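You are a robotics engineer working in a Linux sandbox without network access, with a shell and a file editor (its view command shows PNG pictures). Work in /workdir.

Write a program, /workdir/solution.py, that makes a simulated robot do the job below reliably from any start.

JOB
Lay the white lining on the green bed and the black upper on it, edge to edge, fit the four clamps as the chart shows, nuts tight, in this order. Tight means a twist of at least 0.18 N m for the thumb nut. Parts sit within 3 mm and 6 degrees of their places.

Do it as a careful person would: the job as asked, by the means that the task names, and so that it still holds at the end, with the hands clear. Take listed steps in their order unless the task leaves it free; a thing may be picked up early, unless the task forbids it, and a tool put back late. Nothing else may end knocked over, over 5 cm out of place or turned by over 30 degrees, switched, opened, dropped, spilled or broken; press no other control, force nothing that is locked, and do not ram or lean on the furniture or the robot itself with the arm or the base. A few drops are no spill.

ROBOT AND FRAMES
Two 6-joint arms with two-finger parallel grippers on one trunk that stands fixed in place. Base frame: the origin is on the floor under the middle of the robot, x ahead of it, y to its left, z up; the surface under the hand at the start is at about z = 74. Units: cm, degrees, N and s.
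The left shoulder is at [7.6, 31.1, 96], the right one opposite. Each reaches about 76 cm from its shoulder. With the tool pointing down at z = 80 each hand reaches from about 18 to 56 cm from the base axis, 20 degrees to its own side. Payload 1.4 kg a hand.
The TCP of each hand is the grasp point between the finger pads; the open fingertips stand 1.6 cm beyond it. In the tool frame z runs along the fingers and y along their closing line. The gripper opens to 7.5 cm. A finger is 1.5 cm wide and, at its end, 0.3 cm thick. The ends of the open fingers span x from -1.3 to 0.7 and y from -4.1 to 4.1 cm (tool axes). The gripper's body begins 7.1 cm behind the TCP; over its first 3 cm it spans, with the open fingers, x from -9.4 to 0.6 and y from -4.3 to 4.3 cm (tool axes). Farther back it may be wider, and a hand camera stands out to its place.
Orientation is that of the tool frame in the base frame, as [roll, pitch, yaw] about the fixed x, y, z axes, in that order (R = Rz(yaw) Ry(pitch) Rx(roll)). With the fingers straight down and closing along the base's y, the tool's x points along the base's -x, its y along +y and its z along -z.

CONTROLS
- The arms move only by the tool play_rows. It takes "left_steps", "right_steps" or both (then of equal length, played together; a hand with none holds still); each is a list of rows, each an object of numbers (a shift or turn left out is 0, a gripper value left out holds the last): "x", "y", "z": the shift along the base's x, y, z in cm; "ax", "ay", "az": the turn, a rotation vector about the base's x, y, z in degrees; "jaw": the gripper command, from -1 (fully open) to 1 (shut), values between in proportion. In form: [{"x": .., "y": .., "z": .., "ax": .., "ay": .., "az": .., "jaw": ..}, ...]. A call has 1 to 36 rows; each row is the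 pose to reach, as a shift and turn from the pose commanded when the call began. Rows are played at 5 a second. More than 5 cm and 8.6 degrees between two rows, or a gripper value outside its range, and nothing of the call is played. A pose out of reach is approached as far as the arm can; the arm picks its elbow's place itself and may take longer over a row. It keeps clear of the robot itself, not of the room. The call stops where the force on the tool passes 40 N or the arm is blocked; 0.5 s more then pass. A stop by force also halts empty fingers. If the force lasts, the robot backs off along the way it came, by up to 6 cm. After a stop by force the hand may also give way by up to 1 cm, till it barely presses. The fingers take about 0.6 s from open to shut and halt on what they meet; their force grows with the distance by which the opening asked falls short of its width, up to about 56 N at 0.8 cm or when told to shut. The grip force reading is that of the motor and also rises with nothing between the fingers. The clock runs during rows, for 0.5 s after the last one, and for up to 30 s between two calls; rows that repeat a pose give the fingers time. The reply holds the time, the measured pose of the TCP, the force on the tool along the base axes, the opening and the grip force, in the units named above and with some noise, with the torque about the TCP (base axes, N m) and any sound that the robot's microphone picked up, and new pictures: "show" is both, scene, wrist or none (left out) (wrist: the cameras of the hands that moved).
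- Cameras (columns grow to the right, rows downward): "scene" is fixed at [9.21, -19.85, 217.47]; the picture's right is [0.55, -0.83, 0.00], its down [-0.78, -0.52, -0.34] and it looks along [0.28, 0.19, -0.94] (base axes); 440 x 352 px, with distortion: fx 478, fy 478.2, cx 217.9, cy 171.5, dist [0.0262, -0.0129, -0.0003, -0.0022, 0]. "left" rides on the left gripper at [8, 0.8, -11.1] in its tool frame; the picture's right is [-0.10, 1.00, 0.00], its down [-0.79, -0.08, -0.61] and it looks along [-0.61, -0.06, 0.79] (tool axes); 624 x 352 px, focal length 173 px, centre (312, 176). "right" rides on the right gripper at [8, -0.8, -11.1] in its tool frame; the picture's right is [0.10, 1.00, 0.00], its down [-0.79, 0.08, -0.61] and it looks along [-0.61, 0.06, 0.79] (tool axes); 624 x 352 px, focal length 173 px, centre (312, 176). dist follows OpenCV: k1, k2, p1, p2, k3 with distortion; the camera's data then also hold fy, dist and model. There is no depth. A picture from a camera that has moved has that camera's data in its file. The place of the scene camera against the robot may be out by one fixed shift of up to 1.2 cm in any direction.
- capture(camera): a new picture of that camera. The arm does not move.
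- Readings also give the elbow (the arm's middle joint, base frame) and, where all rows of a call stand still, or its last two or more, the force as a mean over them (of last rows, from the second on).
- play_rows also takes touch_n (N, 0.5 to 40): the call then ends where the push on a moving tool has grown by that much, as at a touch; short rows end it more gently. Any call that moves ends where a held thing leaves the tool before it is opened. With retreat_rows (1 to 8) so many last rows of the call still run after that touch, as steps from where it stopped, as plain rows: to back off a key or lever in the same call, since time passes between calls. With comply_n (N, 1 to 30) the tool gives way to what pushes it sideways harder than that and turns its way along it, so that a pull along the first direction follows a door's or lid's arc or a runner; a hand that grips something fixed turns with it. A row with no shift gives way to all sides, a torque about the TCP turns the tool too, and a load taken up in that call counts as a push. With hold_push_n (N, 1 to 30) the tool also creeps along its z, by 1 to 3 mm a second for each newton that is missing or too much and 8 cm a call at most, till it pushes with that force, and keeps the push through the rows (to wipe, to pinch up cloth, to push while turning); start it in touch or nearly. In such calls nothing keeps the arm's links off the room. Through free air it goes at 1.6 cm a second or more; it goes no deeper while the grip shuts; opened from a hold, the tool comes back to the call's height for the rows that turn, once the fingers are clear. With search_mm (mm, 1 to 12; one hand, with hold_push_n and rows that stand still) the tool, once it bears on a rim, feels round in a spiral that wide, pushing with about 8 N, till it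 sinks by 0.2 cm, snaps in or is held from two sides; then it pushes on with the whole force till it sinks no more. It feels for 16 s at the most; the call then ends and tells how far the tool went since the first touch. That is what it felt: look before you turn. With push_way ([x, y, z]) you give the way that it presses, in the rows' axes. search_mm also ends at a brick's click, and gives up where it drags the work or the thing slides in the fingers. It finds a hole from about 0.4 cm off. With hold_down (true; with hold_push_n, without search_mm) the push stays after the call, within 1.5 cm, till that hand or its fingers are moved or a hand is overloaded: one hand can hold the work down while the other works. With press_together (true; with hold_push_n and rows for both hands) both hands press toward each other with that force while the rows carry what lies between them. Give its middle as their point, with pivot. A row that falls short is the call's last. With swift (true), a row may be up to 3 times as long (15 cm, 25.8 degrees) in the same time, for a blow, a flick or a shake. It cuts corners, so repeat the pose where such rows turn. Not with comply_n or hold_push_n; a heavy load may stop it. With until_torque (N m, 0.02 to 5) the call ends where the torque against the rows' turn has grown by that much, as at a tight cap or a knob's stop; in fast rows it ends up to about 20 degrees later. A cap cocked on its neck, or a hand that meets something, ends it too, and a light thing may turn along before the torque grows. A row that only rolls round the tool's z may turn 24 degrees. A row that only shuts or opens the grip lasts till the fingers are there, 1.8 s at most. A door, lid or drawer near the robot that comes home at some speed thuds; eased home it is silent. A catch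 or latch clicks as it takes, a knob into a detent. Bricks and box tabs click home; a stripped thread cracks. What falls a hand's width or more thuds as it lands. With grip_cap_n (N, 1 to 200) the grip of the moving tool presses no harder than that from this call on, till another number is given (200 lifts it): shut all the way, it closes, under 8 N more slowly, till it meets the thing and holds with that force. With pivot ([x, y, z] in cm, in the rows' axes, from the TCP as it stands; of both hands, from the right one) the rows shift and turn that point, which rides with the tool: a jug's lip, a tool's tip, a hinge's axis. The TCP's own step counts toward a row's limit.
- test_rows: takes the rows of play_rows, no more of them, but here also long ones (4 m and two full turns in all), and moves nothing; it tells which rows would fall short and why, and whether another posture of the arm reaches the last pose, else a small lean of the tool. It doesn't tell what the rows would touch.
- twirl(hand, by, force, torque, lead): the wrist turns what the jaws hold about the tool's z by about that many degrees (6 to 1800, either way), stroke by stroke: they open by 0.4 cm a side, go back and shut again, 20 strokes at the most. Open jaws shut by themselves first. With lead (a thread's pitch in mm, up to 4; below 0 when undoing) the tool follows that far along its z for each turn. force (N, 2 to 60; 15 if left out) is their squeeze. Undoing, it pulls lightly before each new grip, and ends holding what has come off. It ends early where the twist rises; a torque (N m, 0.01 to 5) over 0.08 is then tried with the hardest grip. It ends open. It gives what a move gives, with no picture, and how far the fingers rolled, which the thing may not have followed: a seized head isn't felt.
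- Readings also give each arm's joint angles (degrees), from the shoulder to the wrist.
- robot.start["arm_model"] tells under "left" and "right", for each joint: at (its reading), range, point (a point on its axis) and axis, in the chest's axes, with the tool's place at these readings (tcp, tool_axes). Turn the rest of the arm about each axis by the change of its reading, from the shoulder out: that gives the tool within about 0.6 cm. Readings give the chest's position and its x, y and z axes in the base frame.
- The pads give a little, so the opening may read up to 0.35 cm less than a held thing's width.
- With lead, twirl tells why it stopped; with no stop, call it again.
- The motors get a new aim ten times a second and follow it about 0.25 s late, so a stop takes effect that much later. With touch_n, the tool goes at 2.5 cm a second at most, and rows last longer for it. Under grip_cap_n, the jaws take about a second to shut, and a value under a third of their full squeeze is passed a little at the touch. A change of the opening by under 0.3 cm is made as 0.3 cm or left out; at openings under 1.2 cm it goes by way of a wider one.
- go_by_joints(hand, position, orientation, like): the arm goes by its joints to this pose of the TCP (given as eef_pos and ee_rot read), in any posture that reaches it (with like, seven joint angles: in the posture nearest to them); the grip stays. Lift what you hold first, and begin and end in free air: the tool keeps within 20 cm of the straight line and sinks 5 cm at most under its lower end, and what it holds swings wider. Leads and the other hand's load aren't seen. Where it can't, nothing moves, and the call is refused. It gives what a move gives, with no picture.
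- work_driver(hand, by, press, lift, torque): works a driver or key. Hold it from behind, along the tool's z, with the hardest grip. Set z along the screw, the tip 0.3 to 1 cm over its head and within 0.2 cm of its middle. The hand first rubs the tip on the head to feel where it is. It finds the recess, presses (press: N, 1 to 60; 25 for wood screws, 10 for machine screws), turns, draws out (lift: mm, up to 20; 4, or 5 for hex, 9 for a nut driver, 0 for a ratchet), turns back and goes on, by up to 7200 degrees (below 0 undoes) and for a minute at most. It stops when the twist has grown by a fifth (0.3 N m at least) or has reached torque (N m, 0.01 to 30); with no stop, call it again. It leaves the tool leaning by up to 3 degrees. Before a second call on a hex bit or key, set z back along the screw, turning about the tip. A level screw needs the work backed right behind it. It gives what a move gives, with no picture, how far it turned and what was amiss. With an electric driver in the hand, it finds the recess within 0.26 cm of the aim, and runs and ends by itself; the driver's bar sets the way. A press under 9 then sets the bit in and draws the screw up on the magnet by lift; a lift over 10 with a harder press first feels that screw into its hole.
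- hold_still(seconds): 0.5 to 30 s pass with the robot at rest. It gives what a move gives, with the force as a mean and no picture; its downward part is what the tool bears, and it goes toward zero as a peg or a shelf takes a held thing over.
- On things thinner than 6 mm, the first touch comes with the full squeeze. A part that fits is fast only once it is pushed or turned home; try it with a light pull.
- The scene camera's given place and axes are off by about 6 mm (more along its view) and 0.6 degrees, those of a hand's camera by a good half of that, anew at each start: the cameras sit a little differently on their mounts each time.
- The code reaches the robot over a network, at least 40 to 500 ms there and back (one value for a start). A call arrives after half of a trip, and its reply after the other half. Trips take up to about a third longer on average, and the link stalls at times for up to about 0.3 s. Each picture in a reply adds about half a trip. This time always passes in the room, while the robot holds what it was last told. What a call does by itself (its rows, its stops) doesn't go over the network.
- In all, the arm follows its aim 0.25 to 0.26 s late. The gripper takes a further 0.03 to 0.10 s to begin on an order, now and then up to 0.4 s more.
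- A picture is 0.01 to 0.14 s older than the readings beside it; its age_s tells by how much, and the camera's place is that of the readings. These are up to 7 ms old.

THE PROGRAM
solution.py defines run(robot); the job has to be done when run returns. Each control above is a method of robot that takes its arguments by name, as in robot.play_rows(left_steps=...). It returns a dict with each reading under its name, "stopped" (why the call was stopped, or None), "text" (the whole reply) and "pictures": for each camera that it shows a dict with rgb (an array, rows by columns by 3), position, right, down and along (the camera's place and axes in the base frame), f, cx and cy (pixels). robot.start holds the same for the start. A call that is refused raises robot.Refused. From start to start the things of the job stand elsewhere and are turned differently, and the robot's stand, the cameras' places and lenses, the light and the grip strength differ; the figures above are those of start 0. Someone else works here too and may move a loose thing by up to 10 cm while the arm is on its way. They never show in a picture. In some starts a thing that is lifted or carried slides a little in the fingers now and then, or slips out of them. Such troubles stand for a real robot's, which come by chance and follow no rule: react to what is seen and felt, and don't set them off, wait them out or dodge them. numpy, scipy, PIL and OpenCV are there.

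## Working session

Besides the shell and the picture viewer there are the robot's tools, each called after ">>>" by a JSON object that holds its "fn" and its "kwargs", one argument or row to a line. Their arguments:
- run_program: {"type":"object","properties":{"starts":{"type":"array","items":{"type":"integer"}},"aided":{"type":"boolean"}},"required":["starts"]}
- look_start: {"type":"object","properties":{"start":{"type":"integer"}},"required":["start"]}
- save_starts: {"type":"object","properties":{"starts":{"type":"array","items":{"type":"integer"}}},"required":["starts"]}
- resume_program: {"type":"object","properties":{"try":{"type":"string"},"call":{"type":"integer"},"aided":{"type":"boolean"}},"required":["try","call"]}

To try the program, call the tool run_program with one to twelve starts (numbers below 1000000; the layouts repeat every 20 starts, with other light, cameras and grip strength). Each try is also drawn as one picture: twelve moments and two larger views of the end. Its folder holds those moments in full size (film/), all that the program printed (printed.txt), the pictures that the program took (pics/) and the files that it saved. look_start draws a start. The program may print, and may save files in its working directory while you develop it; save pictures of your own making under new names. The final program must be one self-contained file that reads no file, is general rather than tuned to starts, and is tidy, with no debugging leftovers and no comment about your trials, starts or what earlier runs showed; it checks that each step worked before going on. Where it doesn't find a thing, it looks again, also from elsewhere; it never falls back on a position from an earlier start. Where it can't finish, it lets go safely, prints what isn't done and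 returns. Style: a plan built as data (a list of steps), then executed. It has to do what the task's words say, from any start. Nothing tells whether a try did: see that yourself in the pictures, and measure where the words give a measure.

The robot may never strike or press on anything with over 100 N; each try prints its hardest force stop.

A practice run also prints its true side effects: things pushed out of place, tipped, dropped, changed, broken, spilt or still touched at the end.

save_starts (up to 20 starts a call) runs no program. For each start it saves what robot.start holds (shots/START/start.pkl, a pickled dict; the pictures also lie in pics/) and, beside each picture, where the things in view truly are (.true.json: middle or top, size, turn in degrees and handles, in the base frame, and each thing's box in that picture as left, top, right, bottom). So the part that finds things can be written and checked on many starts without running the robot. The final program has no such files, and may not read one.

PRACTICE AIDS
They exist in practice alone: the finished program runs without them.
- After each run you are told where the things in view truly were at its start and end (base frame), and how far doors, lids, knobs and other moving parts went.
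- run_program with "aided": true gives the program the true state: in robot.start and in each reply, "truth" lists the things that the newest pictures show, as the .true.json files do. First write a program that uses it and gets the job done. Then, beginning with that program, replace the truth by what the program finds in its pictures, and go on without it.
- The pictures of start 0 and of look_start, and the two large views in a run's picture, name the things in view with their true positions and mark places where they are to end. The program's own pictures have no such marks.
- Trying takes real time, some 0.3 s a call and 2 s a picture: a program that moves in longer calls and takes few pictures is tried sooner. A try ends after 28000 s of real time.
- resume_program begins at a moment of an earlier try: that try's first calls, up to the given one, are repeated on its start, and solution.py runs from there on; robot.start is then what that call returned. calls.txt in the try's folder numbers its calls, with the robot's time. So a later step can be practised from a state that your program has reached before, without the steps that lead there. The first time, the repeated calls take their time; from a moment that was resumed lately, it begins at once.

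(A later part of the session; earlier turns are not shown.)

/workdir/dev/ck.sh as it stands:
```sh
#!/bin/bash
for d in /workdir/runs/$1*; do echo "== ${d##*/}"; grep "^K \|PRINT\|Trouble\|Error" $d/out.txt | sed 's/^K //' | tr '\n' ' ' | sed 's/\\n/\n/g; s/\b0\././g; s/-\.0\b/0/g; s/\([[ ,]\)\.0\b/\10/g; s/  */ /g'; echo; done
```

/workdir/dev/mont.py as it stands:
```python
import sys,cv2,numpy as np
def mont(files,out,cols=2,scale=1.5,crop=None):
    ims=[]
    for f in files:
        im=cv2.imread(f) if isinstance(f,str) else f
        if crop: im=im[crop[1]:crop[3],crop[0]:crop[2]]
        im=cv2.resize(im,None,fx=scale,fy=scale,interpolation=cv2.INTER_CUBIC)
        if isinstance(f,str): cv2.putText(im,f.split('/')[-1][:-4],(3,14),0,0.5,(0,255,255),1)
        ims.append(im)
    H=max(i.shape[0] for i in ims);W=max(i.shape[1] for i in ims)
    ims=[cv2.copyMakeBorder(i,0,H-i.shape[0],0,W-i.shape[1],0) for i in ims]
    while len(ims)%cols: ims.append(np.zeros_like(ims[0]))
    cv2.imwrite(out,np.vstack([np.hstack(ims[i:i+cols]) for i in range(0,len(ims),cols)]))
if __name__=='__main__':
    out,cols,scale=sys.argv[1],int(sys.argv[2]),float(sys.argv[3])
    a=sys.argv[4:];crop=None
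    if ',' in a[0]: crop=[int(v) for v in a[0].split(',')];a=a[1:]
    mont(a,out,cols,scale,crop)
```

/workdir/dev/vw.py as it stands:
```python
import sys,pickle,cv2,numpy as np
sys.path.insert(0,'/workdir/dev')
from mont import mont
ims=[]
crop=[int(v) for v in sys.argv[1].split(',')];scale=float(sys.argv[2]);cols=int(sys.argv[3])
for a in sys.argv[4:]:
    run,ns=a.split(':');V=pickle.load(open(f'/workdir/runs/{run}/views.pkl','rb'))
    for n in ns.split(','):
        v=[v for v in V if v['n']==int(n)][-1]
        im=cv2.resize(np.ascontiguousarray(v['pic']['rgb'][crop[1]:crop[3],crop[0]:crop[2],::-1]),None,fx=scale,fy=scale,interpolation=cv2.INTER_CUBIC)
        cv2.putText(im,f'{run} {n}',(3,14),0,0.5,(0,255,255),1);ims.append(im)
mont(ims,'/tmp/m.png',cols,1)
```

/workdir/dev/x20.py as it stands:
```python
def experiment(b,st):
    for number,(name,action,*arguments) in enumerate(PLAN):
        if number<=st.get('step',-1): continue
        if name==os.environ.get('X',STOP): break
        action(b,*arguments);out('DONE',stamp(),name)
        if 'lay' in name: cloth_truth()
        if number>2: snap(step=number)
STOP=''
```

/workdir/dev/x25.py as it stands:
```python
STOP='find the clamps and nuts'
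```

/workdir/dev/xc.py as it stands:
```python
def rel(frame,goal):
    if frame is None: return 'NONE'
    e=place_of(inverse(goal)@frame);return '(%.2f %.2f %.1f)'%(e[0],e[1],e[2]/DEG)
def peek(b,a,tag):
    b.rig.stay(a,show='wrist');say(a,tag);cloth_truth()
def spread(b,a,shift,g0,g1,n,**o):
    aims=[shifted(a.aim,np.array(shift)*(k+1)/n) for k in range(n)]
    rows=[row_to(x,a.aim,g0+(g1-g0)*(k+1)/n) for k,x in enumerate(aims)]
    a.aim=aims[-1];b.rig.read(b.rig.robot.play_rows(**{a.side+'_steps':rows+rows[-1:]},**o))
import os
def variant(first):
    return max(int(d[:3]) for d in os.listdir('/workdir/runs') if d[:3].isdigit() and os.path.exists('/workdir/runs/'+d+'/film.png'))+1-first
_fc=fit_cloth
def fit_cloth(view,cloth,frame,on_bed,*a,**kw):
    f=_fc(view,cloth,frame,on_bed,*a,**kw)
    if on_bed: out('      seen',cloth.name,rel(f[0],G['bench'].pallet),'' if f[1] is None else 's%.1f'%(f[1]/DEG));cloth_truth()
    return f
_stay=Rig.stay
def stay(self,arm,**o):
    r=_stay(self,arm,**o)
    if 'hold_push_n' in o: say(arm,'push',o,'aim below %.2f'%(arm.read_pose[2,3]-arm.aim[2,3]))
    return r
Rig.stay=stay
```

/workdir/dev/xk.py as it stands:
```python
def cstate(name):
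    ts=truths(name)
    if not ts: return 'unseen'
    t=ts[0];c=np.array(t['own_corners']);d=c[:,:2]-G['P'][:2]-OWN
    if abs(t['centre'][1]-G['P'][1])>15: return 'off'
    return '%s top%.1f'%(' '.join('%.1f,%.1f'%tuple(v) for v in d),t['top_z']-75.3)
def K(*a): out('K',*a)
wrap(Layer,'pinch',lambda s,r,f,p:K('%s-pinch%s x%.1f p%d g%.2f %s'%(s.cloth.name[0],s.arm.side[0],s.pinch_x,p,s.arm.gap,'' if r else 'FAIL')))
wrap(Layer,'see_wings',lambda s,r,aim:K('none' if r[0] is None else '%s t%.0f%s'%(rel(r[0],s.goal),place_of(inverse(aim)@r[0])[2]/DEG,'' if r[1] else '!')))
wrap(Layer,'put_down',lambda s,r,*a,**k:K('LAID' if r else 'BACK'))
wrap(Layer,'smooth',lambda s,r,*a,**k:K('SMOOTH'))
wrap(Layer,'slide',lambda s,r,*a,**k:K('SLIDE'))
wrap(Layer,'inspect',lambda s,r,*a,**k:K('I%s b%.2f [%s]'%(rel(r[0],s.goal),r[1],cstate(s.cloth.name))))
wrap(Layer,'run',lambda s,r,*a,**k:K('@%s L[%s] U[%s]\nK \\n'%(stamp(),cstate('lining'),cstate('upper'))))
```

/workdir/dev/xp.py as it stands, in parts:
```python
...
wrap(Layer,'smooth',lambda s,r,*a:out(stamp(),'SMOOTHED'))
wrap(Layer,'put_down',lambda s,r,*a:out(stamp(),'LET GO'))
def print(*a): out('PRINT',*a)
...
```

>>> {"fn": "run_program", "kwargs": {
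  "starts": [2,3,13,19,0,4],
  "aided": true
}}

```text
start 2: the program ran to its end; ended at 126 s after 42 calls; force stops 0; side effects: none; picture: runs/065_start2/film.png
truly, at the start (base frame, cm): junior lining middle [40.2, 21.0, 74.1], its own corners [[48.5, 10.1, 74.1], [48.5, 31.9, 74.1], [30.4, 25.8, 74.1], [30.4, 16.2, 74.1]], 100% lying open; junior upper middle [40.2, -42.0, 74.2], its own corners [[48.5, -52.9, 74.2], [48.5, -31.1, 74.2], [30.4, -37.2, 74.2], [30.4, -46.8, 74.2]], 100% lying open; finger clamp middle [59.7, -0.6, 74.8], turned -104.0 degrees; finger clamp middle [53.9, 18.8, 74.8], turned 162.0 degrees; finger clamp middle [74.8, 23.6, 74.8], turned 68.0 degrees; finger clamp middle [58.4, 11.9, 74.8], turned 11.0 degrees; thumb nut middle [69.1, -46.5, 74.7], turned 69.0 degrees; thumb nut middle [55.6, -29.5, 74.7], turned -82.0 degrees; thumb nut middle [54.4, -52.5, 74.7], turned 59.0 degrees; thumb nut middle [59.7, -22.3, 74.7], turned -123.0 degrees
truly, at the end (base frame, cm): junior lining middle [40.1, 21.0, 74.4], its own corners [[50.3, 11.5, 74.1], [44.7, 34.2, 74.1], [30.2, 22.7, 75.4], [32.0, 14.8, 75.1]], 100% lying open; junior upper middle [40.2, -42.0, 74.2], its own corners [[48.5, -52.9, 74.2], [48.5, -31.1, 74.2], [30.4, -37.2, 74.2], [30.4, -46.8, 74.2]], 100% lying open; finger clamp middle [59.7, -0.6, 74.8], turned -104.0 degrees; finger clamp middle [53.9, 18.8, 74.8], turned 162.0 degrees; finger clamp middle [74.8, 23.6, 74.8], turned 68.0 degrees; finger clamp middle [58.4, 11.9, 74.8], turned 11.0 degrees; thumb nut middle [69.1, -46.5, 74.7], turned 69.0 degrees; thumb nut middle [55.6, -29.5, 74.7], turned -82.0 degrees; thumb nut middle [54.4, -52.5, 74.7], turned 59.0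 degrees; thumb nut middle [59.7, -22.3, 74.7], turned -123.0 degrees; left insole middle [39.3, -63.7, 75.2], turned -90.0 degrees; left midsole middle [39.3, -73.5, 74.7], turned -90.0 degrees; side pad middle [54.5, -63.5, 74.4], turned -90.0 degrees; ball pad middle [54.5, -69.0, 74.4], turned -90.0 degrees

start 3: the program ran to its end; ended at 104 s after 31 calls; force stops 0; side effects: none; picture: runs/065_start3/film.png
truly, at the start (base frame, cm): junior lining middle [40.2, 31.0, 74.1], its own corners [[48.5, 20.1, 74.1], [48.5, 41.9, 74.1], [30.4, 35.8, 74.1], [30.4, 26.2, 74.1]], 100% lying open; junior upper middle [40.2, -32.0, 74.2], its own corners [[48.5, -42.9, 74.2], [48.5, -21.1, 74.2], [30.4, -27.2, 74.2], [30.4, -36.8, 74.2]], 100% lying open; finger clamp middle [58.0, 8.2, 74.8], turned 61.0 degrees; finger clamp middle [52.8, 32.3, 74.8], turned 101.0 degrees; finger clamp middle [76.4, 34.3, 74.8], turned -61.0 degrees; finger clamp middle [62.8, 34.7, 74.8], turned -92.0 degrees; thumb nut middle [38.6, -46.8, 74.7], turned -60.0 degrees; thumb nut middle [58.1, -18.2, 74.7], turned -63.0 degrees; thumb nut middle [59.8, -31.9, 74.7], turned -108.0 degrees; thumb nut middle [54.5, -37.0, 74.7], turned 166.0 degrees; left insole middle [39.3, -53.7, 75.2], turned -90.0 degrees; side pad middle [54.5, -53.5, 74.4], turned -90.0 degrees
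truly, at the end (base frame, cm): junior lining middle [43.3, 31.4, 74.3], its own corners [[52.8, 21.3, 74.1], [49.3, 43.9, 74.1], [33.4, 34.0, 75.4], [34.5, 25.9, 74.2]], 100% lying open; junior upper middle [40.2, -32.0, 74.2], its own corners [[48.5, -42.9, 74.2], [48.5, -21.1, 74.2], [30.4, -27.2, 74.2], [30.4, -36.8, 74.2]], 100% lying open; finger clamp middle [58.0, 8.2, 74.8], turned 61.0 degrees; finger clamp middle [52.8, 32.3, 74.8], turned 101.0 degrees; finger clamp middle [76.4, 34.3, 74.8], turned -61.0 degrees; finger clamp middle [62.8, 34.7, 74.8], turned -92.0 degrees; thumb nut middle [38.6, -46.8, 74.7], turned -60.0 degrees; thumb nut middle [58.1, -18.2, 74.7], turned -63.0 degrees; thumb nut middle [59.8, -31.9, 74.7], turned -108.0 degrees; thumb nut middle [54.5, -37.0, 74.7], turned 166.0 degrees; left insole middle [39.3, -53.7, 75.2], turned -90.0 degrees; left midsole middle [39.3, -63.5, 74.7], turned -90.0 degrees; side pad middle [54.5, -53.5, 74.4], turned -90.0 degrees; ball pad middle [54.5, -59.0, 74.4], turned -90.0 degrees; left outsole middle [39.3, -74.0, 74.5], turned -90.0 degrees; heel cushion middle [54.5, -65.0, 74.4], turned -90.0 degrees

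start 13: the program ran to its end; ended at 109 s after 37 calls; force stops 0; side effects: none; picture: runs/065_start13/film.png
truly, at the start (base frame, cm): junior lining middle [35.2, 31.0, 74.1], its own corners [[43.5, 20.1, 74.1], [43.5, 41.9, 74.1], [25.4, 35.8, 74.1], [25.4, 26.2, 74.1]], 100% lying open; junior upper middle [35.2, -32.0, 74.2], its own corners [[43.5, -42.9, 74.2], [43.5, -21.1, 74.2], [25.4, -27.2, 74.2], [25.4, -36.8, 74.2]], 100% lying open; finger clamp middle [61.6, 16.7, 74.8], turned -113.0 degrees; finger clamp middle [51.9, 17.1, 74.8], turned -1.0 degrees; finger clamp middle [49.8, 39.9, 74.8], turned -165.0 degrees; finger clamp middle [68.2, 36.2, 74.8], turned -120.0 degrees; thumb nut middle [54.5, -29.5, 74.7], turned -25.0 degrees; thumb nut middle [54.3, -3.7, 74.7], turned 148.0 degrees; thumb nut middle [55.3, -11.4, 74.7], turned 120.0 degrees; thumb nut middle [45.9, -21.2, 74.7], turned -119.0 degrees; chart middle [71.9, -9.6, 87.3], turned -92.0 degrees
truly, at the end (base frame, cm): junior lining middle [38.4, -0.4, 75.2], its own corners [[46.5, -11.5, 75.2], [46.7, 10.5, 75.2], [28.8, 4.2, 75.4], [28.8, -4.9, 75.2]], 100% lying open; junior upper middle [35.2, -32.0, 74.2], its own corners [[43.5, -42.9, 74.2], [43.5, -21.1, 74.2], [25.4, -27.2, 74.2], [25.4, -36.8, 74.2]], 100% lying open; finger clamp middle [61.6, 16.7, 74.8], turned -113.0 degrees; finger clamp middle [51.9, 17.1, 74.8], turned -1.0 degrees; finger clamp middle [68.2, 36.2, 74.8], turned -120.0 degrees; thumb nut middle [54.5, -29.5, 74.7], turned -25.0 degrees; thumb nut middle [54.3, -3.7, 74.7], turned 148.0 degrees; thumb nut middle [55.3, -11.4, 74.7], turned 120.0 degrees; thumb nut middle [45.9, -21.2, 74.7], turned -119.0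 degrees; left insole middle [34.3, -53.7, 75.2], turned -90.0 degrees; left midsole middle [34.3, -63.5, 74.7], turned -90.0 degrees; heel cushion middle [49.5, -65.0, 74.4], turned -90.0 degrees; left outsole middle [34.3, -74.0, 74.5], turned -90.0 degrees; chart middle [71.9, -9.6, 87.3], turned -92.0 degrees; left heel counter middle [52.0, -73.0, 75.7], turned -90.0 degrees

start 19: the program ran to its end; ended at 108 s after 36 calls; force stops 0; side effects: none; picture: runs/065_start19/film.png
truly, at the start (base frame, cm): junior lining middle [30.2, 36.0, 74.1], its own corners [[38.5, 25.1, 74.1], [38.5, 46.9, 74.1], [20.4, 40.8, 74.1], [20.4, 31.2, 74.1]], 100% lying open; junior upper middle [30.2, -27.0, 74.2], its own corners [[38.5, -37.9, 74.2], [38.5, -16.1, 74.2], [20.4, -22.2, 74.2], [20.4, -31.8, 74.2]], 100% lying open; finger clamp middle [43.6, 27.4, 74.8], turned -140.0 degrees; finger clamp middle [66.9, 32.5, 74.8], turned 85.0 degrees; finger clamp middle [53.2, 32.0, 74.8], turned 73.0 degrees; finger clamp middle [49.8, 16.8, 74.8], turned -129.0 degrees; thumb nut middle [53.4, -37.0, 74.7], turned -170.0 degrees; thumb nut middle [50.0, -4.0, 74.7], turned -149.0 degrees; thumb nut middle [43.2, -23.2, 74.7], turned 151.0 degrees; thumb nut middle [49.3, -18.6, 74.7], turned -90.0 degrees; left insole middle [29.3, -48.7, 75.2], turned -90.0 degrees; chart middle [66.0, 1.7, 87.3], turned -85.0 degrees; insole rest middle [29.3, -48.7, 74.5], turned -90.0 degrees; side pad middle [44.5, -48.5, 74.4], turned -90.0 degrees
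truly, at the end (base frame, cm): junior lining middle [33.3, 4.5, 75.2], its own corners [[41.4, -6.6, 75.2], [41.7, 15.4, 75.2], [23.7, 9.1, 75.4], [23.7, 0.0, 75.2]], 100% lying open; junior upper middle [30.2, -27.0, 74.2], its own corners [[38.5, -37.9, 74.2], [38.5, -16.1, 74.2], [20.4, -22.2, 74.2], [20.4, -31.8, 74.2]], 100% lying open; finger clamp middle [43.6, 27.4, 74.8], turned -140.0 degrees; finger clamp middle [66.9, 32.5, 74.8], turned 85.0 degrees; finger clamp middle [53.2, 32.0, 74.8], turned 73.0 degrees; finger clamp middle [49.8, 16.8, 74.8], turned -129.0 degrees; thumb nut middle [53.4, -37.0, 74.7], turned -170.0 degrees; thumb nut middle [50.0, -4.0, 74.7], turned -149.0 degrees; thumb nut middle [43.2, -23.2, 74.7], turned 151.0 degrees; thumb nut middle [49.3, -18.6, 74.7], turned -90.0 degrees; left insole middle [29.3, -48.7, 75.2], turned -90.0 degrees; left midsole middle [29.3, -58.5, 74.7], turned -90.0 degrees; side pad middle [44.5, -48.5, 74.4], turned -90.0 degrees; ball pad middle [44.5, -54.0, 74.4], turned -90.0 degrees; heel cushion middle [44.5, -60.0, 74.4], turned -90.0 degrees; left outsole middle [29.3, -69.0, 74.5], turned -90.0 degrees

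start 0: the program ran to its end; ended at 97 s after 33 calls; force stops 0; side effects: none; picture: runs/065_start0/film.png
truly, at the start (base frame, cm): junior lining middle [40.2, 31.0, 74.1], its own corners [[48.5, 20.1, 74.1], [48.5, 41.9, 74.1], [30.4, 35.8, 74.1], [30.4, 26.2, 74.1]], 100% lying open; junior upper middle [40.2, -32.0, 74.2], its own corners [[48.5, -42.9, 74.2], [48.5, -21.1, 74.2], [30.4, -27.2, 74.2], [30.4, -36.8, 74.2]], 100% lying open; finger clamp middle [55.5, 37.9, 74.8], turned -83.0 degrees; finger clamp middle [68.3, 33.4, 74.8], turned -142.0 degrees; finger clamp middle [62.4, 7.2, 74.8], turned 144.0 degrees; finger clamp middle [54.7, 21.6, 74.8], turned -54.0 degrees; thumb nut middle [55.5, -23.7, 74.7], turned -59.0 degrees; thumb nut middle [59.7, -44.7, 74.7], turned -146.0 degrees; thumb nut middle [64.9, -9.4, 74.7], turned -104.0 degrees; thumb nut middle [52.1, -35.3, 74.7], turned 144.0 degrees
truly, at the end (base frame, cm): junior lining middle [41.4, 30.9, 74.3], its own corners [[52.2, 22.0, 74.1], [45.6, 44.2, 74.1], [31.6, 32.1, 76.2], [33.4, 24.3, 75.0]], 100% lying open; junior upper middle [40.2, -32.0, 74.2], its own corners [[48.5, -42.9, 74.2], [48.5, -21.1, 74.2], [30.4, -27.2, 74.2], [30.4, -36.8, 74.2]], 100% lying open; finger clamp middle [55.5, 37.9, 74.8], turned -83.0 degrees; finger clamp middle [68.3, 33.4, 74.8], turned -142.0 degrees; finger clamp middle [62.4, 7.2, 74.8], turned 144.0 degrees; finger clamp middle [54.7, 21.6, 74.8], turned -54.0 degrees; thumb nut middle [55.5, -23.7, 74.7], turned -59.0 degrees; thumb nut middle [59.7, -44.7, 74.7], turned -146.0 degrees; thumb nut middle [64.9, -9.4, 74.7], turned -104.0 degrees; thumb nut middle [52.1, -35.3, 74.7], turned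 144.0 degrees; left insole middle [39.4, -53.6, 75.2], turned -90.0 degrees; left midsole middle [39.4, -63.4, 74.7], turned -90.0 degrees; side pad middle [54.5, -53.5, 74.4], turned -90.0 degrees; ball pad middle [54.5, -59.0, 74.4], turned -90.0 degrees; left outsole middle [39.4, -73.9, 74.5], turned -90.0 degrees; heel cushion middle [54.5, -65.0, 74.4], turned -90.0 degrees

start 4: the program ran to its end; ended at 114 s after 36 calls; force stops 0; side effects: none; picture: runs/065_start4/film.png
truly, at the start (base frame, cm): junior lining middle [30.2, 21.0, 74.1], its own corners [[38.5, 10.1, 74.1], [38.5, 31.9, 74.1], [20.4, 25.8, 74.1], [20.4, 16.2, 74.1]], 100% lying open; junior upper middle [30.2, -42.0, 74.2], its own corners [[38.5, -52.9, 74.2], [38.5, -31.1, 74.2], [20.4, -37.2, 74.2], [20.4, -46.8, 74.2]], 100% lying open; finger clamp middle [50.9, 13.8, 74.8], turned -56.0 degrees; finger clamp middle [46.2, 6.6, 74.8], turned -24.0 degrees; finger clamp middle [49.3, -0.3, 74.8], turned 155.0 degrees; finger clamp middle [52.3, 25.5, 74.8], turned -8.0 degrees; thumb nut middle [53.3, -43.4, 74.7], turned -58.0 degrees; thumb nut middle [42.9, -50.1, 74.7], turned 81.0 degrees; thumb nut middle [45.1, -32.4, 74.7], turned -63.0 degrees; thumb nut middle [44.7, -44.1, 74.7], turned 134.0 degrees; chart middle [65.0, -13.7, 87.3], turned -91.0 degrees
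truly, at the end (base frame, cm): junior lining middle [33.4, -10.7, 75.2], its own corners [[41.5, -21.8, 75.2], [41.7, 0.3, 75.2], [23.8, -6.2, 75.2], [23.8, -15.1, 75.3]], 100% lying open; junior upper middle [30.2, -42.0, 74.2], its own corners [[38.5, -52.9, 74.2], [38.5, -31.1, 74.2], [20.4, -37.2, 74.2], [20.4, -46.8, 74.2]], 100% lying open; finger clamp middle [50.9, 13.8, 74.8], turned -56.0 degrees; finger clamp middle [46.2, 6.6, 74.8], turned -24.0 degrees; finger clamp middle [49.3, -0.3, 74.8], turned 155.0 degrees; finger clamp middle [52.3, 25.5, 74.8], turned -8.0 degrees; thumb nut middle [53.3, -43.4, 74.7], turned -58.0 degrees; thumb nut middle [42.9, -50.1, 74.7], turned 81.0 degrees; thumb nut middle [45.1, -32.4, 74.7], turned -63.0 degrees; thumb nut middle [44.7, -44.1, 74.7], turned 134.0 degrees; left insole middle [29.3, -63.7, 75.2], turned -90.0 degrees; side pad middle [44.5, -63.5, 74.4], turned -90.0 degrees; chart middle [65.0, -13.7, 87.3], turned -91.0 degrees; left midsole middle [29.3, -73.5, 74.7], turned -90.0 degrees; ball pad middle [44.5, -69.0, 74.4], turned -90.0 degrees; shank middle [50.7, -69.0, 75.2], turned 0.0 degrees
```

```bash
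cd /workdir && dev/ck.sh 065
```

```text
== 065_start0
l-pinchl x-6.0 p6 g0.24 none TypeError: <lambda>() got an unexpected keyword argument 'fussy' 
== 065_start13
l-pinchl x-6.0 p6 g0.27 (.67 -.56 -3.9) t-4 (-.27 .07 -3.4) t-7 (-.18 -.16 1.1) t-6 TypeError: <lambda>() got an unexpected keyword argument 'fussy' 
== 065_start19
l-pinchl x-6.0 p6 g0.26 (1.08 -1.28 -3.3) t-3 (-.40 .66 -3.5) t-6 (-.26 -.27 .9) t-5 TypeError: <lambda>() got an unexpected keyword argument 'fussy' 
== 065_start2
l-pinchl x-6.0 p6 g4.00 FAIL l-pinchl x-6.0 p5 g0.25 none TypeError: <lambda>() got an unexpected keyword argument 'fussy' 
== 065_start3
l-pinchl x-6.0 p6 g0.27 none TypeError: <lambda>() got an unexpected keyword argument 'fussy' 
== 065_start4
l-pinchl x-6.0 p6 g0.27 (.87 -1.03 -7.5) t-7 (-.34 .29 -4.1) t-11 (-.23 -.35 1.0) t-9 TypeError: <lambda>() got an unexpected keyword argument 'fussy' 
```

```bash
cd /workdir && sed -i "s/lambda s,r,\*a:out(stamp(),'LET GO')/lambda s,r,*a,**k:out(stamp(),'LET GO')/" dev/xp.py && for s in 0 2 3 13; do grep "look\|push" runs/065_start$s/out.txt | tail -5 | cut -c1-130; grep -A1 "seen lining" runs/065_start$s/out.txt | sed -n 2p| cut -c1-150; done
```

```text
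17 t57 w58 look l [-13.08  19.84  96.17] yaw 1.7 tilt [-0.19 -0.46] F [-3.7  2.1 -1.9] M [ 0.01 -0.03 -0.04] gap 7.49 0.1 | cam mo
19 t64 w64 look l [-7.52 31.16 81.71] yaw -89.9 tilt [-0.41  0.16] F [-0.6 -0.5  2.4] M [0.02 0.04 0.06] gap 4.01 0.0 | cam moved 
21 t67 w69 push l [-9.42 31.05 75.78] yaw -89.9 tilt [-0.16 -0.11] F [-0.92  0.73  8.66] M [-0.09 -0.06 -0.05] gap 4.01 0.0 {'hold
22 t71 w76 push l [-9.18 31.16 75.76] yaw -89.9 tilt [0.48 0.57] F [-2.8  -0.11 11.18] M [-0.05 -0.03 -0.05] gap 0.24 23.5 {'hold'
27 t83 w109 look l [-2.43 -0.33 83.01] yaw -89.7 tilt [24.54  0.29] F [ 0.8 -1.4  1.1] M [ 0.05 -0.09 -0.07] gap 0.24 23.2 | cam m
      TRUE lining [[1.7, 1.8], [-6.3, -5.3], [4.0, -2.0], [4.9, 1.3]] [75.1 75.2 82.3 82.4] top 84.5 open 0.77 c [1.9 0.9]
26 t83 w92 look l [-11.39  29.62  96.17] yaw -1.8 tilt [ 0.13 -0.06] F [-1.7  1.2 -3.7] M [-0.06 -0.05 -0.1 ] gap 7.5 0.1 | cam mo
28 t92 w98 look l [-7.41 31.82 81.53] yaw -87.8 tilt [-0.03  0.38] F [0.2 0.4 2.3] M [0.02 0.05 0.09] gap 3.92 0.0 | cam moved [0.
30 t96 w103 push l [-9.2  31.45 75.7 ] yaw -88.2 tilt [-0.04 -0.03] F [-0.13  1.11  7.26] M [-0.09  0.02 -0.05] gap 3.92 0.1 {'hol
31 t99 w112 push l [-9.15 31.46 75.72] yaw -88.0 tilt [0.52 0.57] F [-2.63  1.21  9.99] M [-0.11 -0.14 -0.06] gap 0.25 22.5 {'hold
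36 t112 w144 look l [-2.24 -0.12 82.88] yaw -89.7 tilt [24.86 -0.14] F [ 6.6 -8.8 -1. ] M [ 0.12 -0.05 -0.06] gap 0.25 22.3 | cam 
      TRUE lining [[0.1, 0.9], [-4.7, 1.4], [5.0, -1.6], [4.9, 1.0]] [75.3 75.1 81.7 82.1] top 83.8 open 0.79 c [1.4 0.6]
17 t62 w60 look l [-12.17  19.86  96.12] yaw -1.6 tilt [ 0.22 -0.22] F [-0.3  0.9  0.5] M [-0.01 -0.01 -0.05] gap 7.5 0.1 | cam mo
19 t69 w67 look l [-7.45 31.15 81.67] yaw -90.0 tilt [-0.27 -0.13] F [-5.1 -2.   1.4] M [-0.06  0.01  0.06] gap 4.0 0.1 | cam move
21 t74 w72 push l [-9.36 31.3  75.67] yaw -89.6 tilt [-0.22 -0.03] F [-1.47  0.68  8.09] M [-0.11 -0.01 -0.05] gap 4.0 0.0 {'hold'
22 t77 w81 push l [-8.99 31.6  75.69] yaw -89.6 tilt [0.79 1.45] F [-2.65 -0.4  11.45] M [-0.03 -0.05 -0.01] gap 0.27 20.7 {'hold'
26 t89 w111 look l [-2.7   0.12 83.  ] yaw -89.9 tilt [24.32  0.66] F [-2.   3.1  0.6] M [-0.01 -0.12 -0.02] gap 0.27 20.4 | cam m
      TRUE lining [[1.6, 2.2], [-3.9, -5.6], [4.0, -1.8], [4.2, 2.3]] [75.1 75.2 81.  81.4] top 83.3 open 0.81 c [1.8 1.2]
21 t70 w68 push l [-9.4  31.41 75.71] yaw -89.8 tilt [0.14 0.11] F [-0.71  0.98  8.33] M [-0.1   0.02 -0.07] gap 4.01 0.0 {'hold':
22 t74 w77 push l [-9.33 31.72 75.76] yaw -89.7 tilt [0.1  1.48] F [-0.53 -0.12 10.16] M [-0.08  0.03 -0.04] gap 0.27 22.7 {'hold'
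27 t87 w109 look l [-2.69  0.22 82.77] yaw -90.3 tilt [24.55  0.57] F [ 0.7 -0.8  2. ] M [ 0.05 -0.08 -0.02] gap 0.27 22.3 | cam m
31 t96 w133 look l [-3.44  0.3  82.95] yaw -86.1 tilt [24.5   1.83] F [-0.3  0.4  1.3] M [ 0.08 -0.06 -0.06] gap 0.27 22.1 | cam m
35 t106 w161 look l [-3.55  0.2  82.96] yaw -83.7 tilt [24.15  3.35] F [ 0.9 -0.9  0.7] M [ 0.06 -0.1  -0.09] gap 0.27 22.1 | cam 
      TRUE lining [[-1.2, -1.6], [1.3, -0.7], [3.9, -0.7], [4.4, 2.1]] [75.2 75.2 80.6 80. ] top 82.4 open 0.91 c [ 1.6 -0.3]
```

```bash
cd /workdir && python3 dev/vw.py 130,0,500,352 1.2 4 065_start0:27 065_start2:36 065_start3:26 065_start13:27
```

```text
(no output)
```

View /tmp/m.png

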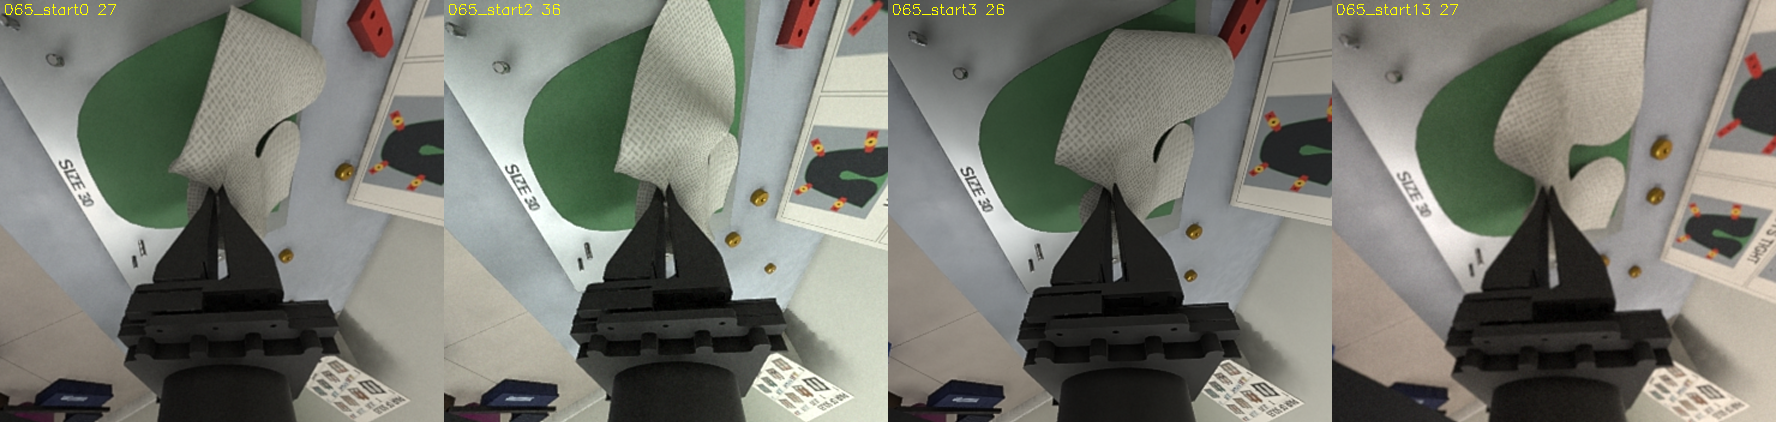

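```bash
cd /workdir && python3 build.py 99 dev/harness.py dev/xc.py dev/xp.py dev/xk.py dev/x20.py dev/x25.py && python3 -c "import solution"
```

```text
(no output)
```

>>> {"fn": "run_program", "kwargs": {
  "starts": [2,3,13,19,0],
  "aided": true
}}

```text
start 2: the program ran to its end; ended at 467 s after 235 calls; force stops 0; side effects: none; picture: runs/066_start2/film.png
truly, at the start (base frame, cm): junior lining middle [40.2, 21.0, 74.1], its own corners [[48.5, 10.1, 74.1], [48.5, 31.9, 74.1], [30.4, 25.8, 74.1], [30.4, 16.2, 74.1]], 100% lying open; junior upper middle [40.2, -42.0, 74.2], its own corners [[48.5, -52.9, 74.2], [48.5, -31.1, 74.2], [30.4, -37.2, 74.2], [30.4, -46.8, 74.2]], 100% lying open; finger clamp middle [59.7, -0.6, 74.8], turned -104.0 degrees; finger clamp middle [53.9, 18.8, 74.8], turned 162.0 degrees; finger clamp middle [74.8, 23.6, 74.8], turned 68.0 degrees; finger clamp middle [58.4, 11.9, 74.8], turned 11.0 degrees; thumb nut middle [69.1, -46.5, 74.7], turned 69.0 degrees; thumb nut middle [55.6, -29.5, 74.7], turned -82.0 degrees; thumb nut middle [54.4, -52.5, 74.7], turned 59.0 degrees; thumb nut middle [59.7, -22.3, 74.7], turned -123.0 degrees
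truly, at the end (base frame, cm): junior lining middle [43.8, -10.4, 75.2], its own corners [[52.2, -21.1, 75.2], [51.9, 0.4, 75.2], [34.1, -6.0, 75.2], [34.2, -15.3, 75.3]], 100% lying open; junior upper middle [43.8, -10.7, 75.5], its own corners [[52.2, -21.5, 75.5], [51.9, 0.3, 75.7], [34.0, -6.1, 75.5], [34.0, -15.5, 75.9]], 100% lying open; finger clamp middle [59.7, -0.6, 74.8], turned -104.0 degrees; finger clamp middle [53.9, 18.8, 74.8], turned 162.0 degrees; finger clamp middle [74.8, 23.6, 74.8], turned 68.0 degrees; finger clamp middle [58.4, 11.9, 74.8], turned 11.0 degrees; thumb nut middle [69.1, -46.5, 74.7], turned 69.0 degrees; thumb nut middle [55.6, -29.5, 74.7], turned -82.0 degrees; thumb nut middle [54.4, -52.5, 74.7], turned 59.0 degrees; thumb nut middle [59.7, -22.3, 74.7], turned -123.0 degrees; chart middle [75.2, -8.7, 87.3], turned -89.0 degrees

start 3: the program ran to its end; ended at 404 s after 186 calls; force stops 0; side effects: none; picture: runs/066_start3/film.png
truly, at the start (base frame, cm): junior lining middle [40.2, 31.0, 74.1], its own corners [[48.5, 20.1, 74.1], [48.5, 41.9, 74.1], [30.4, 35.8, 74.1], [30.4, 26.2, 74.1]], 100% lying open; junior upper middle [40.2, -32.0, 74.2], its own corners [[48.5, -42.9, 74.2], [48.5, -21.1, 74.2], [30.4, -27.2, 74.2], [30.4, -36.8, 74.2]], 100% lying open; finger clamp middle [58.0, 8.2, 74.8], turned 61.0 degrees; finger clamp middle [52.8, 32.3, 74.8], turned 101.0 degrees; finger clamp middle [76.4, 34.3, 74.8], turned -61.0 degrees; finger clamp middle [62.8, 34.7, 74.8], turned -92.0 degrees; thumb nut middle [38.6, -46.8, 74.7], turned -60.0 degrees; thumb nut middle [58.1, -18.2, 74.7], turned -63.0 degrees; thumb nut middle [59.8, -31.9, 74.7], turned -108.0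 degrees; thumb nut middle [54.5, -37.0, 74.7], turned 166.0 degrees; left insole middle [39.3, -53.7, 75.2], turned -90.0 degrees; side pad middle [54.5, -53.5, 74.4], turned -90.0 degrees
truly, at the end (base frame, cm): junior lining middle [43.5, -0.3, 75.2], its own corners [[51.8, -11.1, 75.2], [52.0, 10.4, 75.2], [33.9, 4.6, 75.2], [33.7, -4.8, 75.2]], 100% lying open; junior upper middle [43.7, -0.6, 75.5], its own corners [[52.0, -11.6, 75.4], [51.9, 10.4, 75.5], [33.9, 4.0, 75.5], [34.0, -5.3, 75.5]], 100% lying open; finger clamp middle [58.0, 8.2, 74.8], turned 61.0 degrees; finger clamp middle [52.8, 32.3, 74.8], turned 101.0 degrees; finger clamp middle [76.4, 34.3, 74.8], turned -61.0 degrees; finger clamp middle [62.8, 34.7, 74.8], turned -92.0 degrees; thumb nut middle [38.6, -46.8, 74.7], turned -60.0 degrees; thumb nut middle [58.1, -18.2, 74.7], turned -63.0 degrees; thumb nut middle [59.8, -31.9, 74.7], turned -108.0 degrees; thumb nut middle [54.5, -37.0, 74.7], turned 166.0 degrees; chart middle [73.5, 6.0, 87.3], turned -85.0 degrees

start 13: the program ran to its end; ended at 372 s after 186 calls; force stops 0; side effects: none; picture: runs/066_start13/film.png
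truly, at the start (base frame, cm): junior lining middle [35.2, 31.0, 74.1], its own corners [[43.5, 20.1, 74.1], [43.5, 41.9, 74.1], [25.4, 35.8, 74.1], [25.4, 26.2, 74.1]], 100% lying open; junior upper middle [35.2, -32.0, 74.2], its own corners [[43.5, -42.9, 74.2], [43.5, -21.1, 74.2], [25.4, -27.2, 74.2], [25.4, -36.8, 74.2]], 100% lying open; finger clamp middle [61.6, 16.7, 74.8], turned -113.0 degrees; finger clamp middle [51.9, 17.1, 74.8], turned -1.0 degrees; finger clamp middle [49.8, 39.9, 74.8], turned -165.0 degrees; finger clamp middle [68.2, 36.2, 74.8], turned -120.0 degrees; thumb nut middle [54.5, -29.5, 74.7], turned -25.0 degrees; thumb nut middle [54.3, -3.7, 74.7], turned 148.0 degrees; thumb nut middle [55.3, -11.4, 74.7], turned 120.0 degrees; thumb nut middle [45.9, -21.2, 74.7], turned -119.0 degrees; chart middle [71.9, -9.6, 87.3], turned -92.0 degrees
truly, at the end (base frame, cm): junior lining middle [38.7, -0.3, 75.2], its own corners [[47.0, -11.1, 75.2], [46.9, 10.6, 75.2], [28.9, 4.2, 75.2], [29.1, -5.1, 75.3]], 100% lying open; junior upper middle [38.6, -0.6, 75.5], its own corners [[46.7, -11.5, 75.4], [46.8, 10.4, 75.5], [28.9, 4.0, 75.5], [28.9, -5.2, 75.6]], 100% lying open; finger clamp middle [61.6, 16.7, 74.8], turned -113.0 degrees; finger clamp middle [51.9, 17.1, 74.8], turned -1.0 degrees; finger clamp middle [49.8, 39.9, 74.8], turned -165.0 degrees; finger clamp middle [68.2, 36.2, 74.8], turned -120.0 degrees; thumb nut middle [54.5, -29.5, 74.7], turned -25.0 degrees; thumb nut middle [54.3, -3.7, 74.7], turned 148.0 degrees; thumb nut middle [55.3, -11.4, 74.7], turned 120.0 degrees; thumb nut middle [45.9, -21.2, 74.7], turned -119.0 degrees; chart middle [71.9, -9.6, 87.3], turned -92.0 degrees

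start 19: the program ran to its end; ended at 319 s after 151 calls; force stops 0; side effects: none; picture: runs/066_start19/film.png
truly, at the start (base frame, cm): junior lining middle [30.2, 36.0, 74.1], its own corners [[38.5, 25.1, 74.1], [38.5, 46.9, 74.1], [20.4, 40.8, 74.1], [20.4, 31.2, 74.1]], 100% lying open; junior upper middle [30.2, -27.0, 74.2], its own corners [[38.5, -37.9, 74.2], [38.5, -16.1, 74.2], [20.4, -22.2, 74.2], [20.4, -31.8, 74.2]], 100% lying open; finger clamp middle [43.6, 27.4, 74.8], turned -140.0 degrees; finger clamp middle [66.9, 32.5, 74.8], turned 85.0 degrees; finger clamp middle [53.2, 32.0, 74.8], turned 73.0 degrees; finger clamp middle [49.8, 16.8, 74.8], turned -129.0 degrees; thumb nut middle [53.4, -37.0, 74.7], turned -170.0 degrees; thumb nut middle [50.0, -4.0, 74.7], turned -149.0 degrees; thumb nut middle [43.2, -23.2, 74.7], turned 151.0 degrees; thumb nut middle [49.3, -18.6, 74.7], turned -90.0 degrees; left insole middle [29.3, -48.7, 75.2], turned -90.0 degrees; chart middle [66.0, 1.7, 87.3], turned -85.0 degrees; insole rest middle [29.3, -48.7, 74.5], turned -90.0 degrees; side pad middle [44.5, -48.5, 74.4], turned -90.0 degrees
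truly, at the end (base frame, cm): junior lining middle [33.7, 4.8, 75.2], its own corners [[42.0, -6.2, 75.2], [42.1, 15.6, 75.2], [24.0, 9.5, 75.2], [24.0, 0.1, 75.2]], 100% lying open; junior upper middle [33.8, 4.3, 75.5], its own corners [[42.0, -6.7, 75.5], [42.0, 15.3, 75.5], [24.1, 9.0, 75.5], [24.0, -0.2, 75.6]], 100% lying open; finger clamp middle [43.6, 27.4, 74.8], turned -140.0 degrees; finger clamp middle [66.9, 32.5, 74.8], turned 85.0 degrees; finger clamp middle [53.2, 32.0, 74.8], turned 73.0 degrees; finger clamp middle [49.8, 16.8, 74.8], turned -129.0 degrees; thumb nut middle [53.4, -37.0, 74.7], turned -170.0 degrees; thumb nut middle [50.0, -4.0, 74.7], turned -149.0 degrees; thumb nut middle [43.2, -23.2, 74.7], turned 151.0 degrees; thumb nut middle [49.3, -18.6, 74.7], turned -90.0 degrees; left insole middle [29.3, -48.7, 75.2], turned -90.0 degrees; insole rest middle [29.3, -48.7, 74.5], turned -90.0 degrees; left midsole middle [29.3, -58.5, 74.7], turned -90.0 degrees; side pad middle [44.5, -48.5, 74.4], turned -90.0 degrees; ball pad middle [44.5, -54.0, 74.4], turned -90.0 degrees; heel cushion middle [44.5, -60.0, 74.4], turned -90.0 degrees

start 0: the program ran to its end; ended at 580 s after 280 calls; force stops 0; side effects: none; picture: runs/066_start0/film.png
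truly, at the start (base frame, cm): junior lining middle [40.2, 31.0, 74.1], its own corners [[48.5, 20.1, 74.1], [48.5, 41.9, 74.1], [30.4, 35.8, 74.1], [30.4, 26.2, 74.1]], 100% lying open; junior upper middle [40.2, -32.0, 74.2], its own corners [[48.5, -42.9, 74.2], [48.5, -21.1, 74.2], [30.4, -27.2, 74.2], [30.4, -36.8, 74.2]], 100% lying open; finger clamp middle [55.5, 37.9, 74.8], turned -83.0 degrees; finger clamp middle [68.3, 33.4, 74.8], turned -142.0 degrees; finger clamp middle [62.4, 7.2, 74.8], turned 144.0 degrees; finger clamp middle [54.7, 21.6, 74.8], turned -54.0 degrees; thumb nut middle [55.5, -23.7, 74.7], turned -59.0 degrees; thumb nut middle [59.7, -44.7, 74.7], turned -146.0 degrees; thumb nut middle [64.9, -9.4, 74.7], turned -104.0 degrees; thumb nut middle [52.1, -35.3, 74.7], turned 144.0 degrees
truly, at the end (base frame, cm): junior lining middle [43.8, -0.6, 75.2], its own corners [[51.2, -12.0, 75.2], [52.9, 9.5, 75.2], [34.5, 4.6, 75.2], [33.8, -4.7, 75.2]], 100% lying open; junior upper middle [43.6, -0.6, 75.5], its own corners [[51.9, -11.6, 75.5], [51.8, 10.5, 75.4], [34.0, 4.0, 75.4], [33.9, -5.1, 75.5]], 100% lying open; finger clamp middle [55.5, 37.9, 74.8], turned -83.0 degrees; finger clamp middle [68.3, 33.4, 74.8], turned -142.0 degrees; finger clamp middle [62.4, 7.2, 74.8], turned 144.0 degrees; finger clamp middle [54.7, 21.6, 74.8], turned -54.0 degrees; thumb nut middle [55.5, -23.7, 74.7], turned -59.0 degrees; thumb nut middle [59.7, -44.7, 74.7], turned -146.0 degrees; thumb nut middle [64.9, -9.4, 74.7], turned -104.0 degrees; thumb nut middle [52.1, -35.3, 74.7], turned 144.0 degrees; chart middle [78.1, 4.1, 87.3], turned -90.0 degrees
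```

```bash
cd /workdir && dev/ck.sh 066
```

```text
== 066_start0
l-pinchl x-6.0 p6 g0.26 (.91 -.95 -9.1) t-9 (-.35 -.14 -3.0) t-11 (-.22 .42 -1.7) t-13! BACK l-pinchl x-6.0 p5 g0.26 (.67 -.98 -7.7) t-8 (-.67 .19 -5.5) t-13! BACK l-pinchl x-6.0 p7 g0.26 (.88 -1.38 -7.3) t-7 (-.63 .34 -5.5) t-12! BACK l-pinchl x-6.0 p6 g0.26 (.86 -.78 -10.6) t-11 (-.59 -.05 -3.8) t-13! BACK l-pinchl x-6.0 p5 g0.26 (.69 -1.24 -8.7) t-9 (-.50 .62 -5.5) t-13! BACK l-pinchl x-6.0 p7 g0.26 (1.04 -1.21 -7.3) t-7 (-.54 .37 -4.8) t-11 (-.20 .05 0) t-11 LAID I(-.05 .12 -.4) b0.20 [-.5,-.2 -.3,.5 .2,-.5 .2,.5 top1.0] SMOOTH I(-.19 -.67 1.5) b0.00 [-.1,-.4 -.4,-.4 -.1,-1.1 0,-.7 top0.4] SLIDE I(-.03 -.10 .8) b0.00 [0,.1 -.1,.1 .1,-.4 .2,0 top0.4] @203 t441 w1085 L[0,.1 -.1,.1 .1,-.4 .2,0 top0.4] U[off] 
 u-pinchr x-6.0 p10 g0.29 (.76 2.52 27.1) t27! BACK u-pinchr x-6.0 p12 g0.36 (1.04 -.15 4.2) t4 (-.01 .14 1.1) t4 (-.09 .02 .1) t3 LAID I(.04 -.23 .4) b0.00 [.1,-.4 -.3,.1 .1,-.7 .2,-.2 top1.0] SMOOTH I(.06 -.24 .7) b0.00 [.1,-.3 -.3,0 .1,-.6 .2,-.2 top0.9] SLIDE I(-.03 -.05 .5) b0.00 [-.1,-.2 -.2,.1 .1,-.3 0,.2 top0.9] @280 t580 w1440 L[-.8,-.6 .9,-.9 .6,.3 -.1,.6 top0.4] U[-.1,-.2 -.2,.1 .1,-.3 0,.2 top0.9] 
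 
== 066_start13
l-pinchl x-6.0 p6 g0.27 (.62 -.91 -4.7) t-5 (-.36 .38 -4.4) t-9 (-.49 .14 -.8) t-9 LAID I(-.45 .17 -1.1) b0.00 [-.7,-.1 -.3,0 -.2,0 -.3,.5 top0.6] SMOOTH I(-.56 -.77 2.4) b0.00 [-.2,-.4 -1.1,-.3 -.7,-1.3 -.2,-.9 top0.5] SLIDE I(-.02 -.08 .3) b0.00 [-.1,-.1 -.1,.1 .1,-.3 .2,.1 top0.4] @103 t194 w450 L[-.1,-.1 -.1,.1 .1,-.3 .2,.1 top0.4] U[off] 
 u-pinchr x-6.0 p10 g0.31 none BACK u-pinchr x-6.0 p12 g0.37 (.40 .45 8.6) t8! BACK u-pinchr x-6.0 p9 g0.37 (1.17 .23 2.8) t3 (-.16 -.06 -.1) t2 LAID I(-.02 -.17 0) b0.00 [-.3,-.2 -.4,.1 .1,-.6 0,0 top1.1] SMOOTH I(-.00 -.21 .2) b0.00 [-.2,-.2 -.2,-.1 .1,-.4 0,0 top0.9] SLIDE I(-.05 -.10 .2) b0.00 [-.3,-.1 -.2,0 0,-.3 0,.1 top1.0] @186 t372 w879 L[0,.3 -.1,.2 0,-.1 .2,.2 top0.3] U[-.3,-.1 -.2,0 0,-.3 0,.1 top1.0] 
 
== 066_start19
l-pinchl x-6.0 p6 g0.26 (.97 -1.19 -5.1) t-5 (-.26 .75 -4.2) t-9 (-.30 -.64 2.8) t-6 (-.44 -.04 -.1) t-7 LAID I(-.39 .06 -.8) b0.00 [-.7,-.1 -.3,.1 -.3,0 -.3,.4 top0.7] SMOOTH I(-.55 -.58 .5) b0.00 [-.6,-.5 -.6,-.5 -.5,-.7 -.4,-.4 top0.5] SLIDE I(-.04 .03 -.3) b0.00 [-.2,-.1 0,.1 0,0 0,.3 top0.5] @85 t174 w443 L[-.2,-.1 0,.1 0,0 0,.3 top0.5] U[off] 
 u-pinchr x-6.0 p10 g0.35 (.33 1.44 10.9) t11! BACK u-pinchr x-6.0 p12 g0.38 (1.13 .09 3.7) t4 (-.18 .26 1.0) t5 (.11 .00 -.5) t4 (-.08 -.04 -.5) t4 LAID I(-.01 -.47 .7) b0.00 [-.1,-.5 -.3,0 .1,-.6 .1,-.1 top1.1] SMOOTH I(-.02 -.49 .3) b0.00 [-.1,-.5 -.1,-.2 .1,-.5 0,-.2 top0.9] SLIDE I(.09 -.32 0) b0.00 [0,-.3 0,-.1 .2,-.3 .1,.1 top0.9] PRINT The upper may be more than 3 mm from its place. @151 t319 w791 L[0,.2 .1,.2 .1,.2 .1,.4 top0.4] U[0,-.3 0,-.1 .2,-.3 .1,.1 top0.9] 
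 
== 066_start2
l-pinchl x-6.0 p6 g0.28 (.97 -1.41 -4.5) t-4 (.57 .77 -15.2) t-19! BACK l-pinchl x-6.0 p5 g0.25 (1.13 -1.82 -1.5) t-2 (-1.20 .84 -3.2) t-5 (-.21 -.39 .9) t-3 LAID I(-.16 .02 -2.1) b0.15 [-.7,-.6 -.1,-.1 .2,-.3 0,.5 top0.7] SMOOTH I(-.19 .72 -4.6) b0.00 [-1.1,0 .3,-.1 .2,.9 -.4,1.4 top0.5] SLIDE I(-.08 -.20 .7) b0.00 [-.2,-.3 -.3,-.1 0,-.5 0,0 top0.5] SLIDE I(-.04 -.00 -.1) b0.00 [-.2,-.2 -.2,0 .1,-.3 .1,.2 top0.5] @163 t279 w688 L[-.2,-.2 -.2,0 .1,-.3 .1,.2 top0.5] U[off] 
 u-pinchr x-6.0 p10 g4.00 FAIL u-pinchr x-6.0 p12 g0.22 none BACK u-pinchr x-6.0 p9 g0.36 (.90 -1.33 -10.3) t-10! BACK u-pinchr x-6.0 p10 g0.39 (.88 .14 3.0) t3 (.12 -.11 -.3) t3 (-.19 .03 -.3) t2 LAID I(.03 -.17 .4) b0.00 [.1,-.1 -.2,0 0,-.5 .1,-.2 top0.8] SMOOTH I(.09 -.20 .2) b0.00 [.2,-.1 -.1,-.1 .1,-.4 .1,-.2 top0.7] @235 t467 w1092 L[.2,.3 -.1,0 .2,-.3 .3,0 top0.4] U[.2,-.1 -.1,-.1 .1,-.4 .1,-.2 top0.7] 
 
== 066_start3
l-pinchl x-6.0 p6 g0.26 (1.27 -.86 5.7) t6 (-.67 .83 -6.2) t-1 (-.29 -.01 0) t-0 LAID I(-.27 .29 -1.9) b0.08 [-.7,-.1 -.1,.2 0,.2 -.2,.9 top0.7] SMOOTH I(-.24 -.27 -1.6) b0.00 [-.5,-.3 .1,-.5 -.1,0 -.3,.2 top0.3] SLIDE I(-.00 .01 .5) b0.00 [.1,.2 0,0 .1,0 .1,.2 top0.3] @84 t179 w447 L[.1,.2 0,0 .1,0 .1,.2 top0.3] U[off] 
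 u-pinchr x-6.0 p10 g0.27 (.96 2.86 24.1) t24! BACK u-pinchr x-6.0 p12 g0.37 (1.08 .45 7.4) t7 (.16 .07 1.8) t8! BACK u-pinchr x-6.0 p9 g0.37 (1.10 .11 3.2) t3 (.09 .13 1.1) t3 (-.00 .04 .2) t3 LAID I(.07 -.29 1.6) b0.00 [.2,-.2 -.4,.1 0,-.8 .3,-.3 top1.0] SMOOTH I(.11 -.32 1.7) b0.00 [.3,-.2 -.3,0 0,-.7 .3,-.3 top0.9] SLIDE I(.01 -.14 .1) b0.00 [0,-.2 -.1,0 0,-.3 .1,0 top0.9] @186 t403 w982 L[-.2,.3 0,0 0,.3 -.2,.5 top0.3] U[0,-.2 -.1,0 0,-.3 .1,0 top0.9] 
 
```

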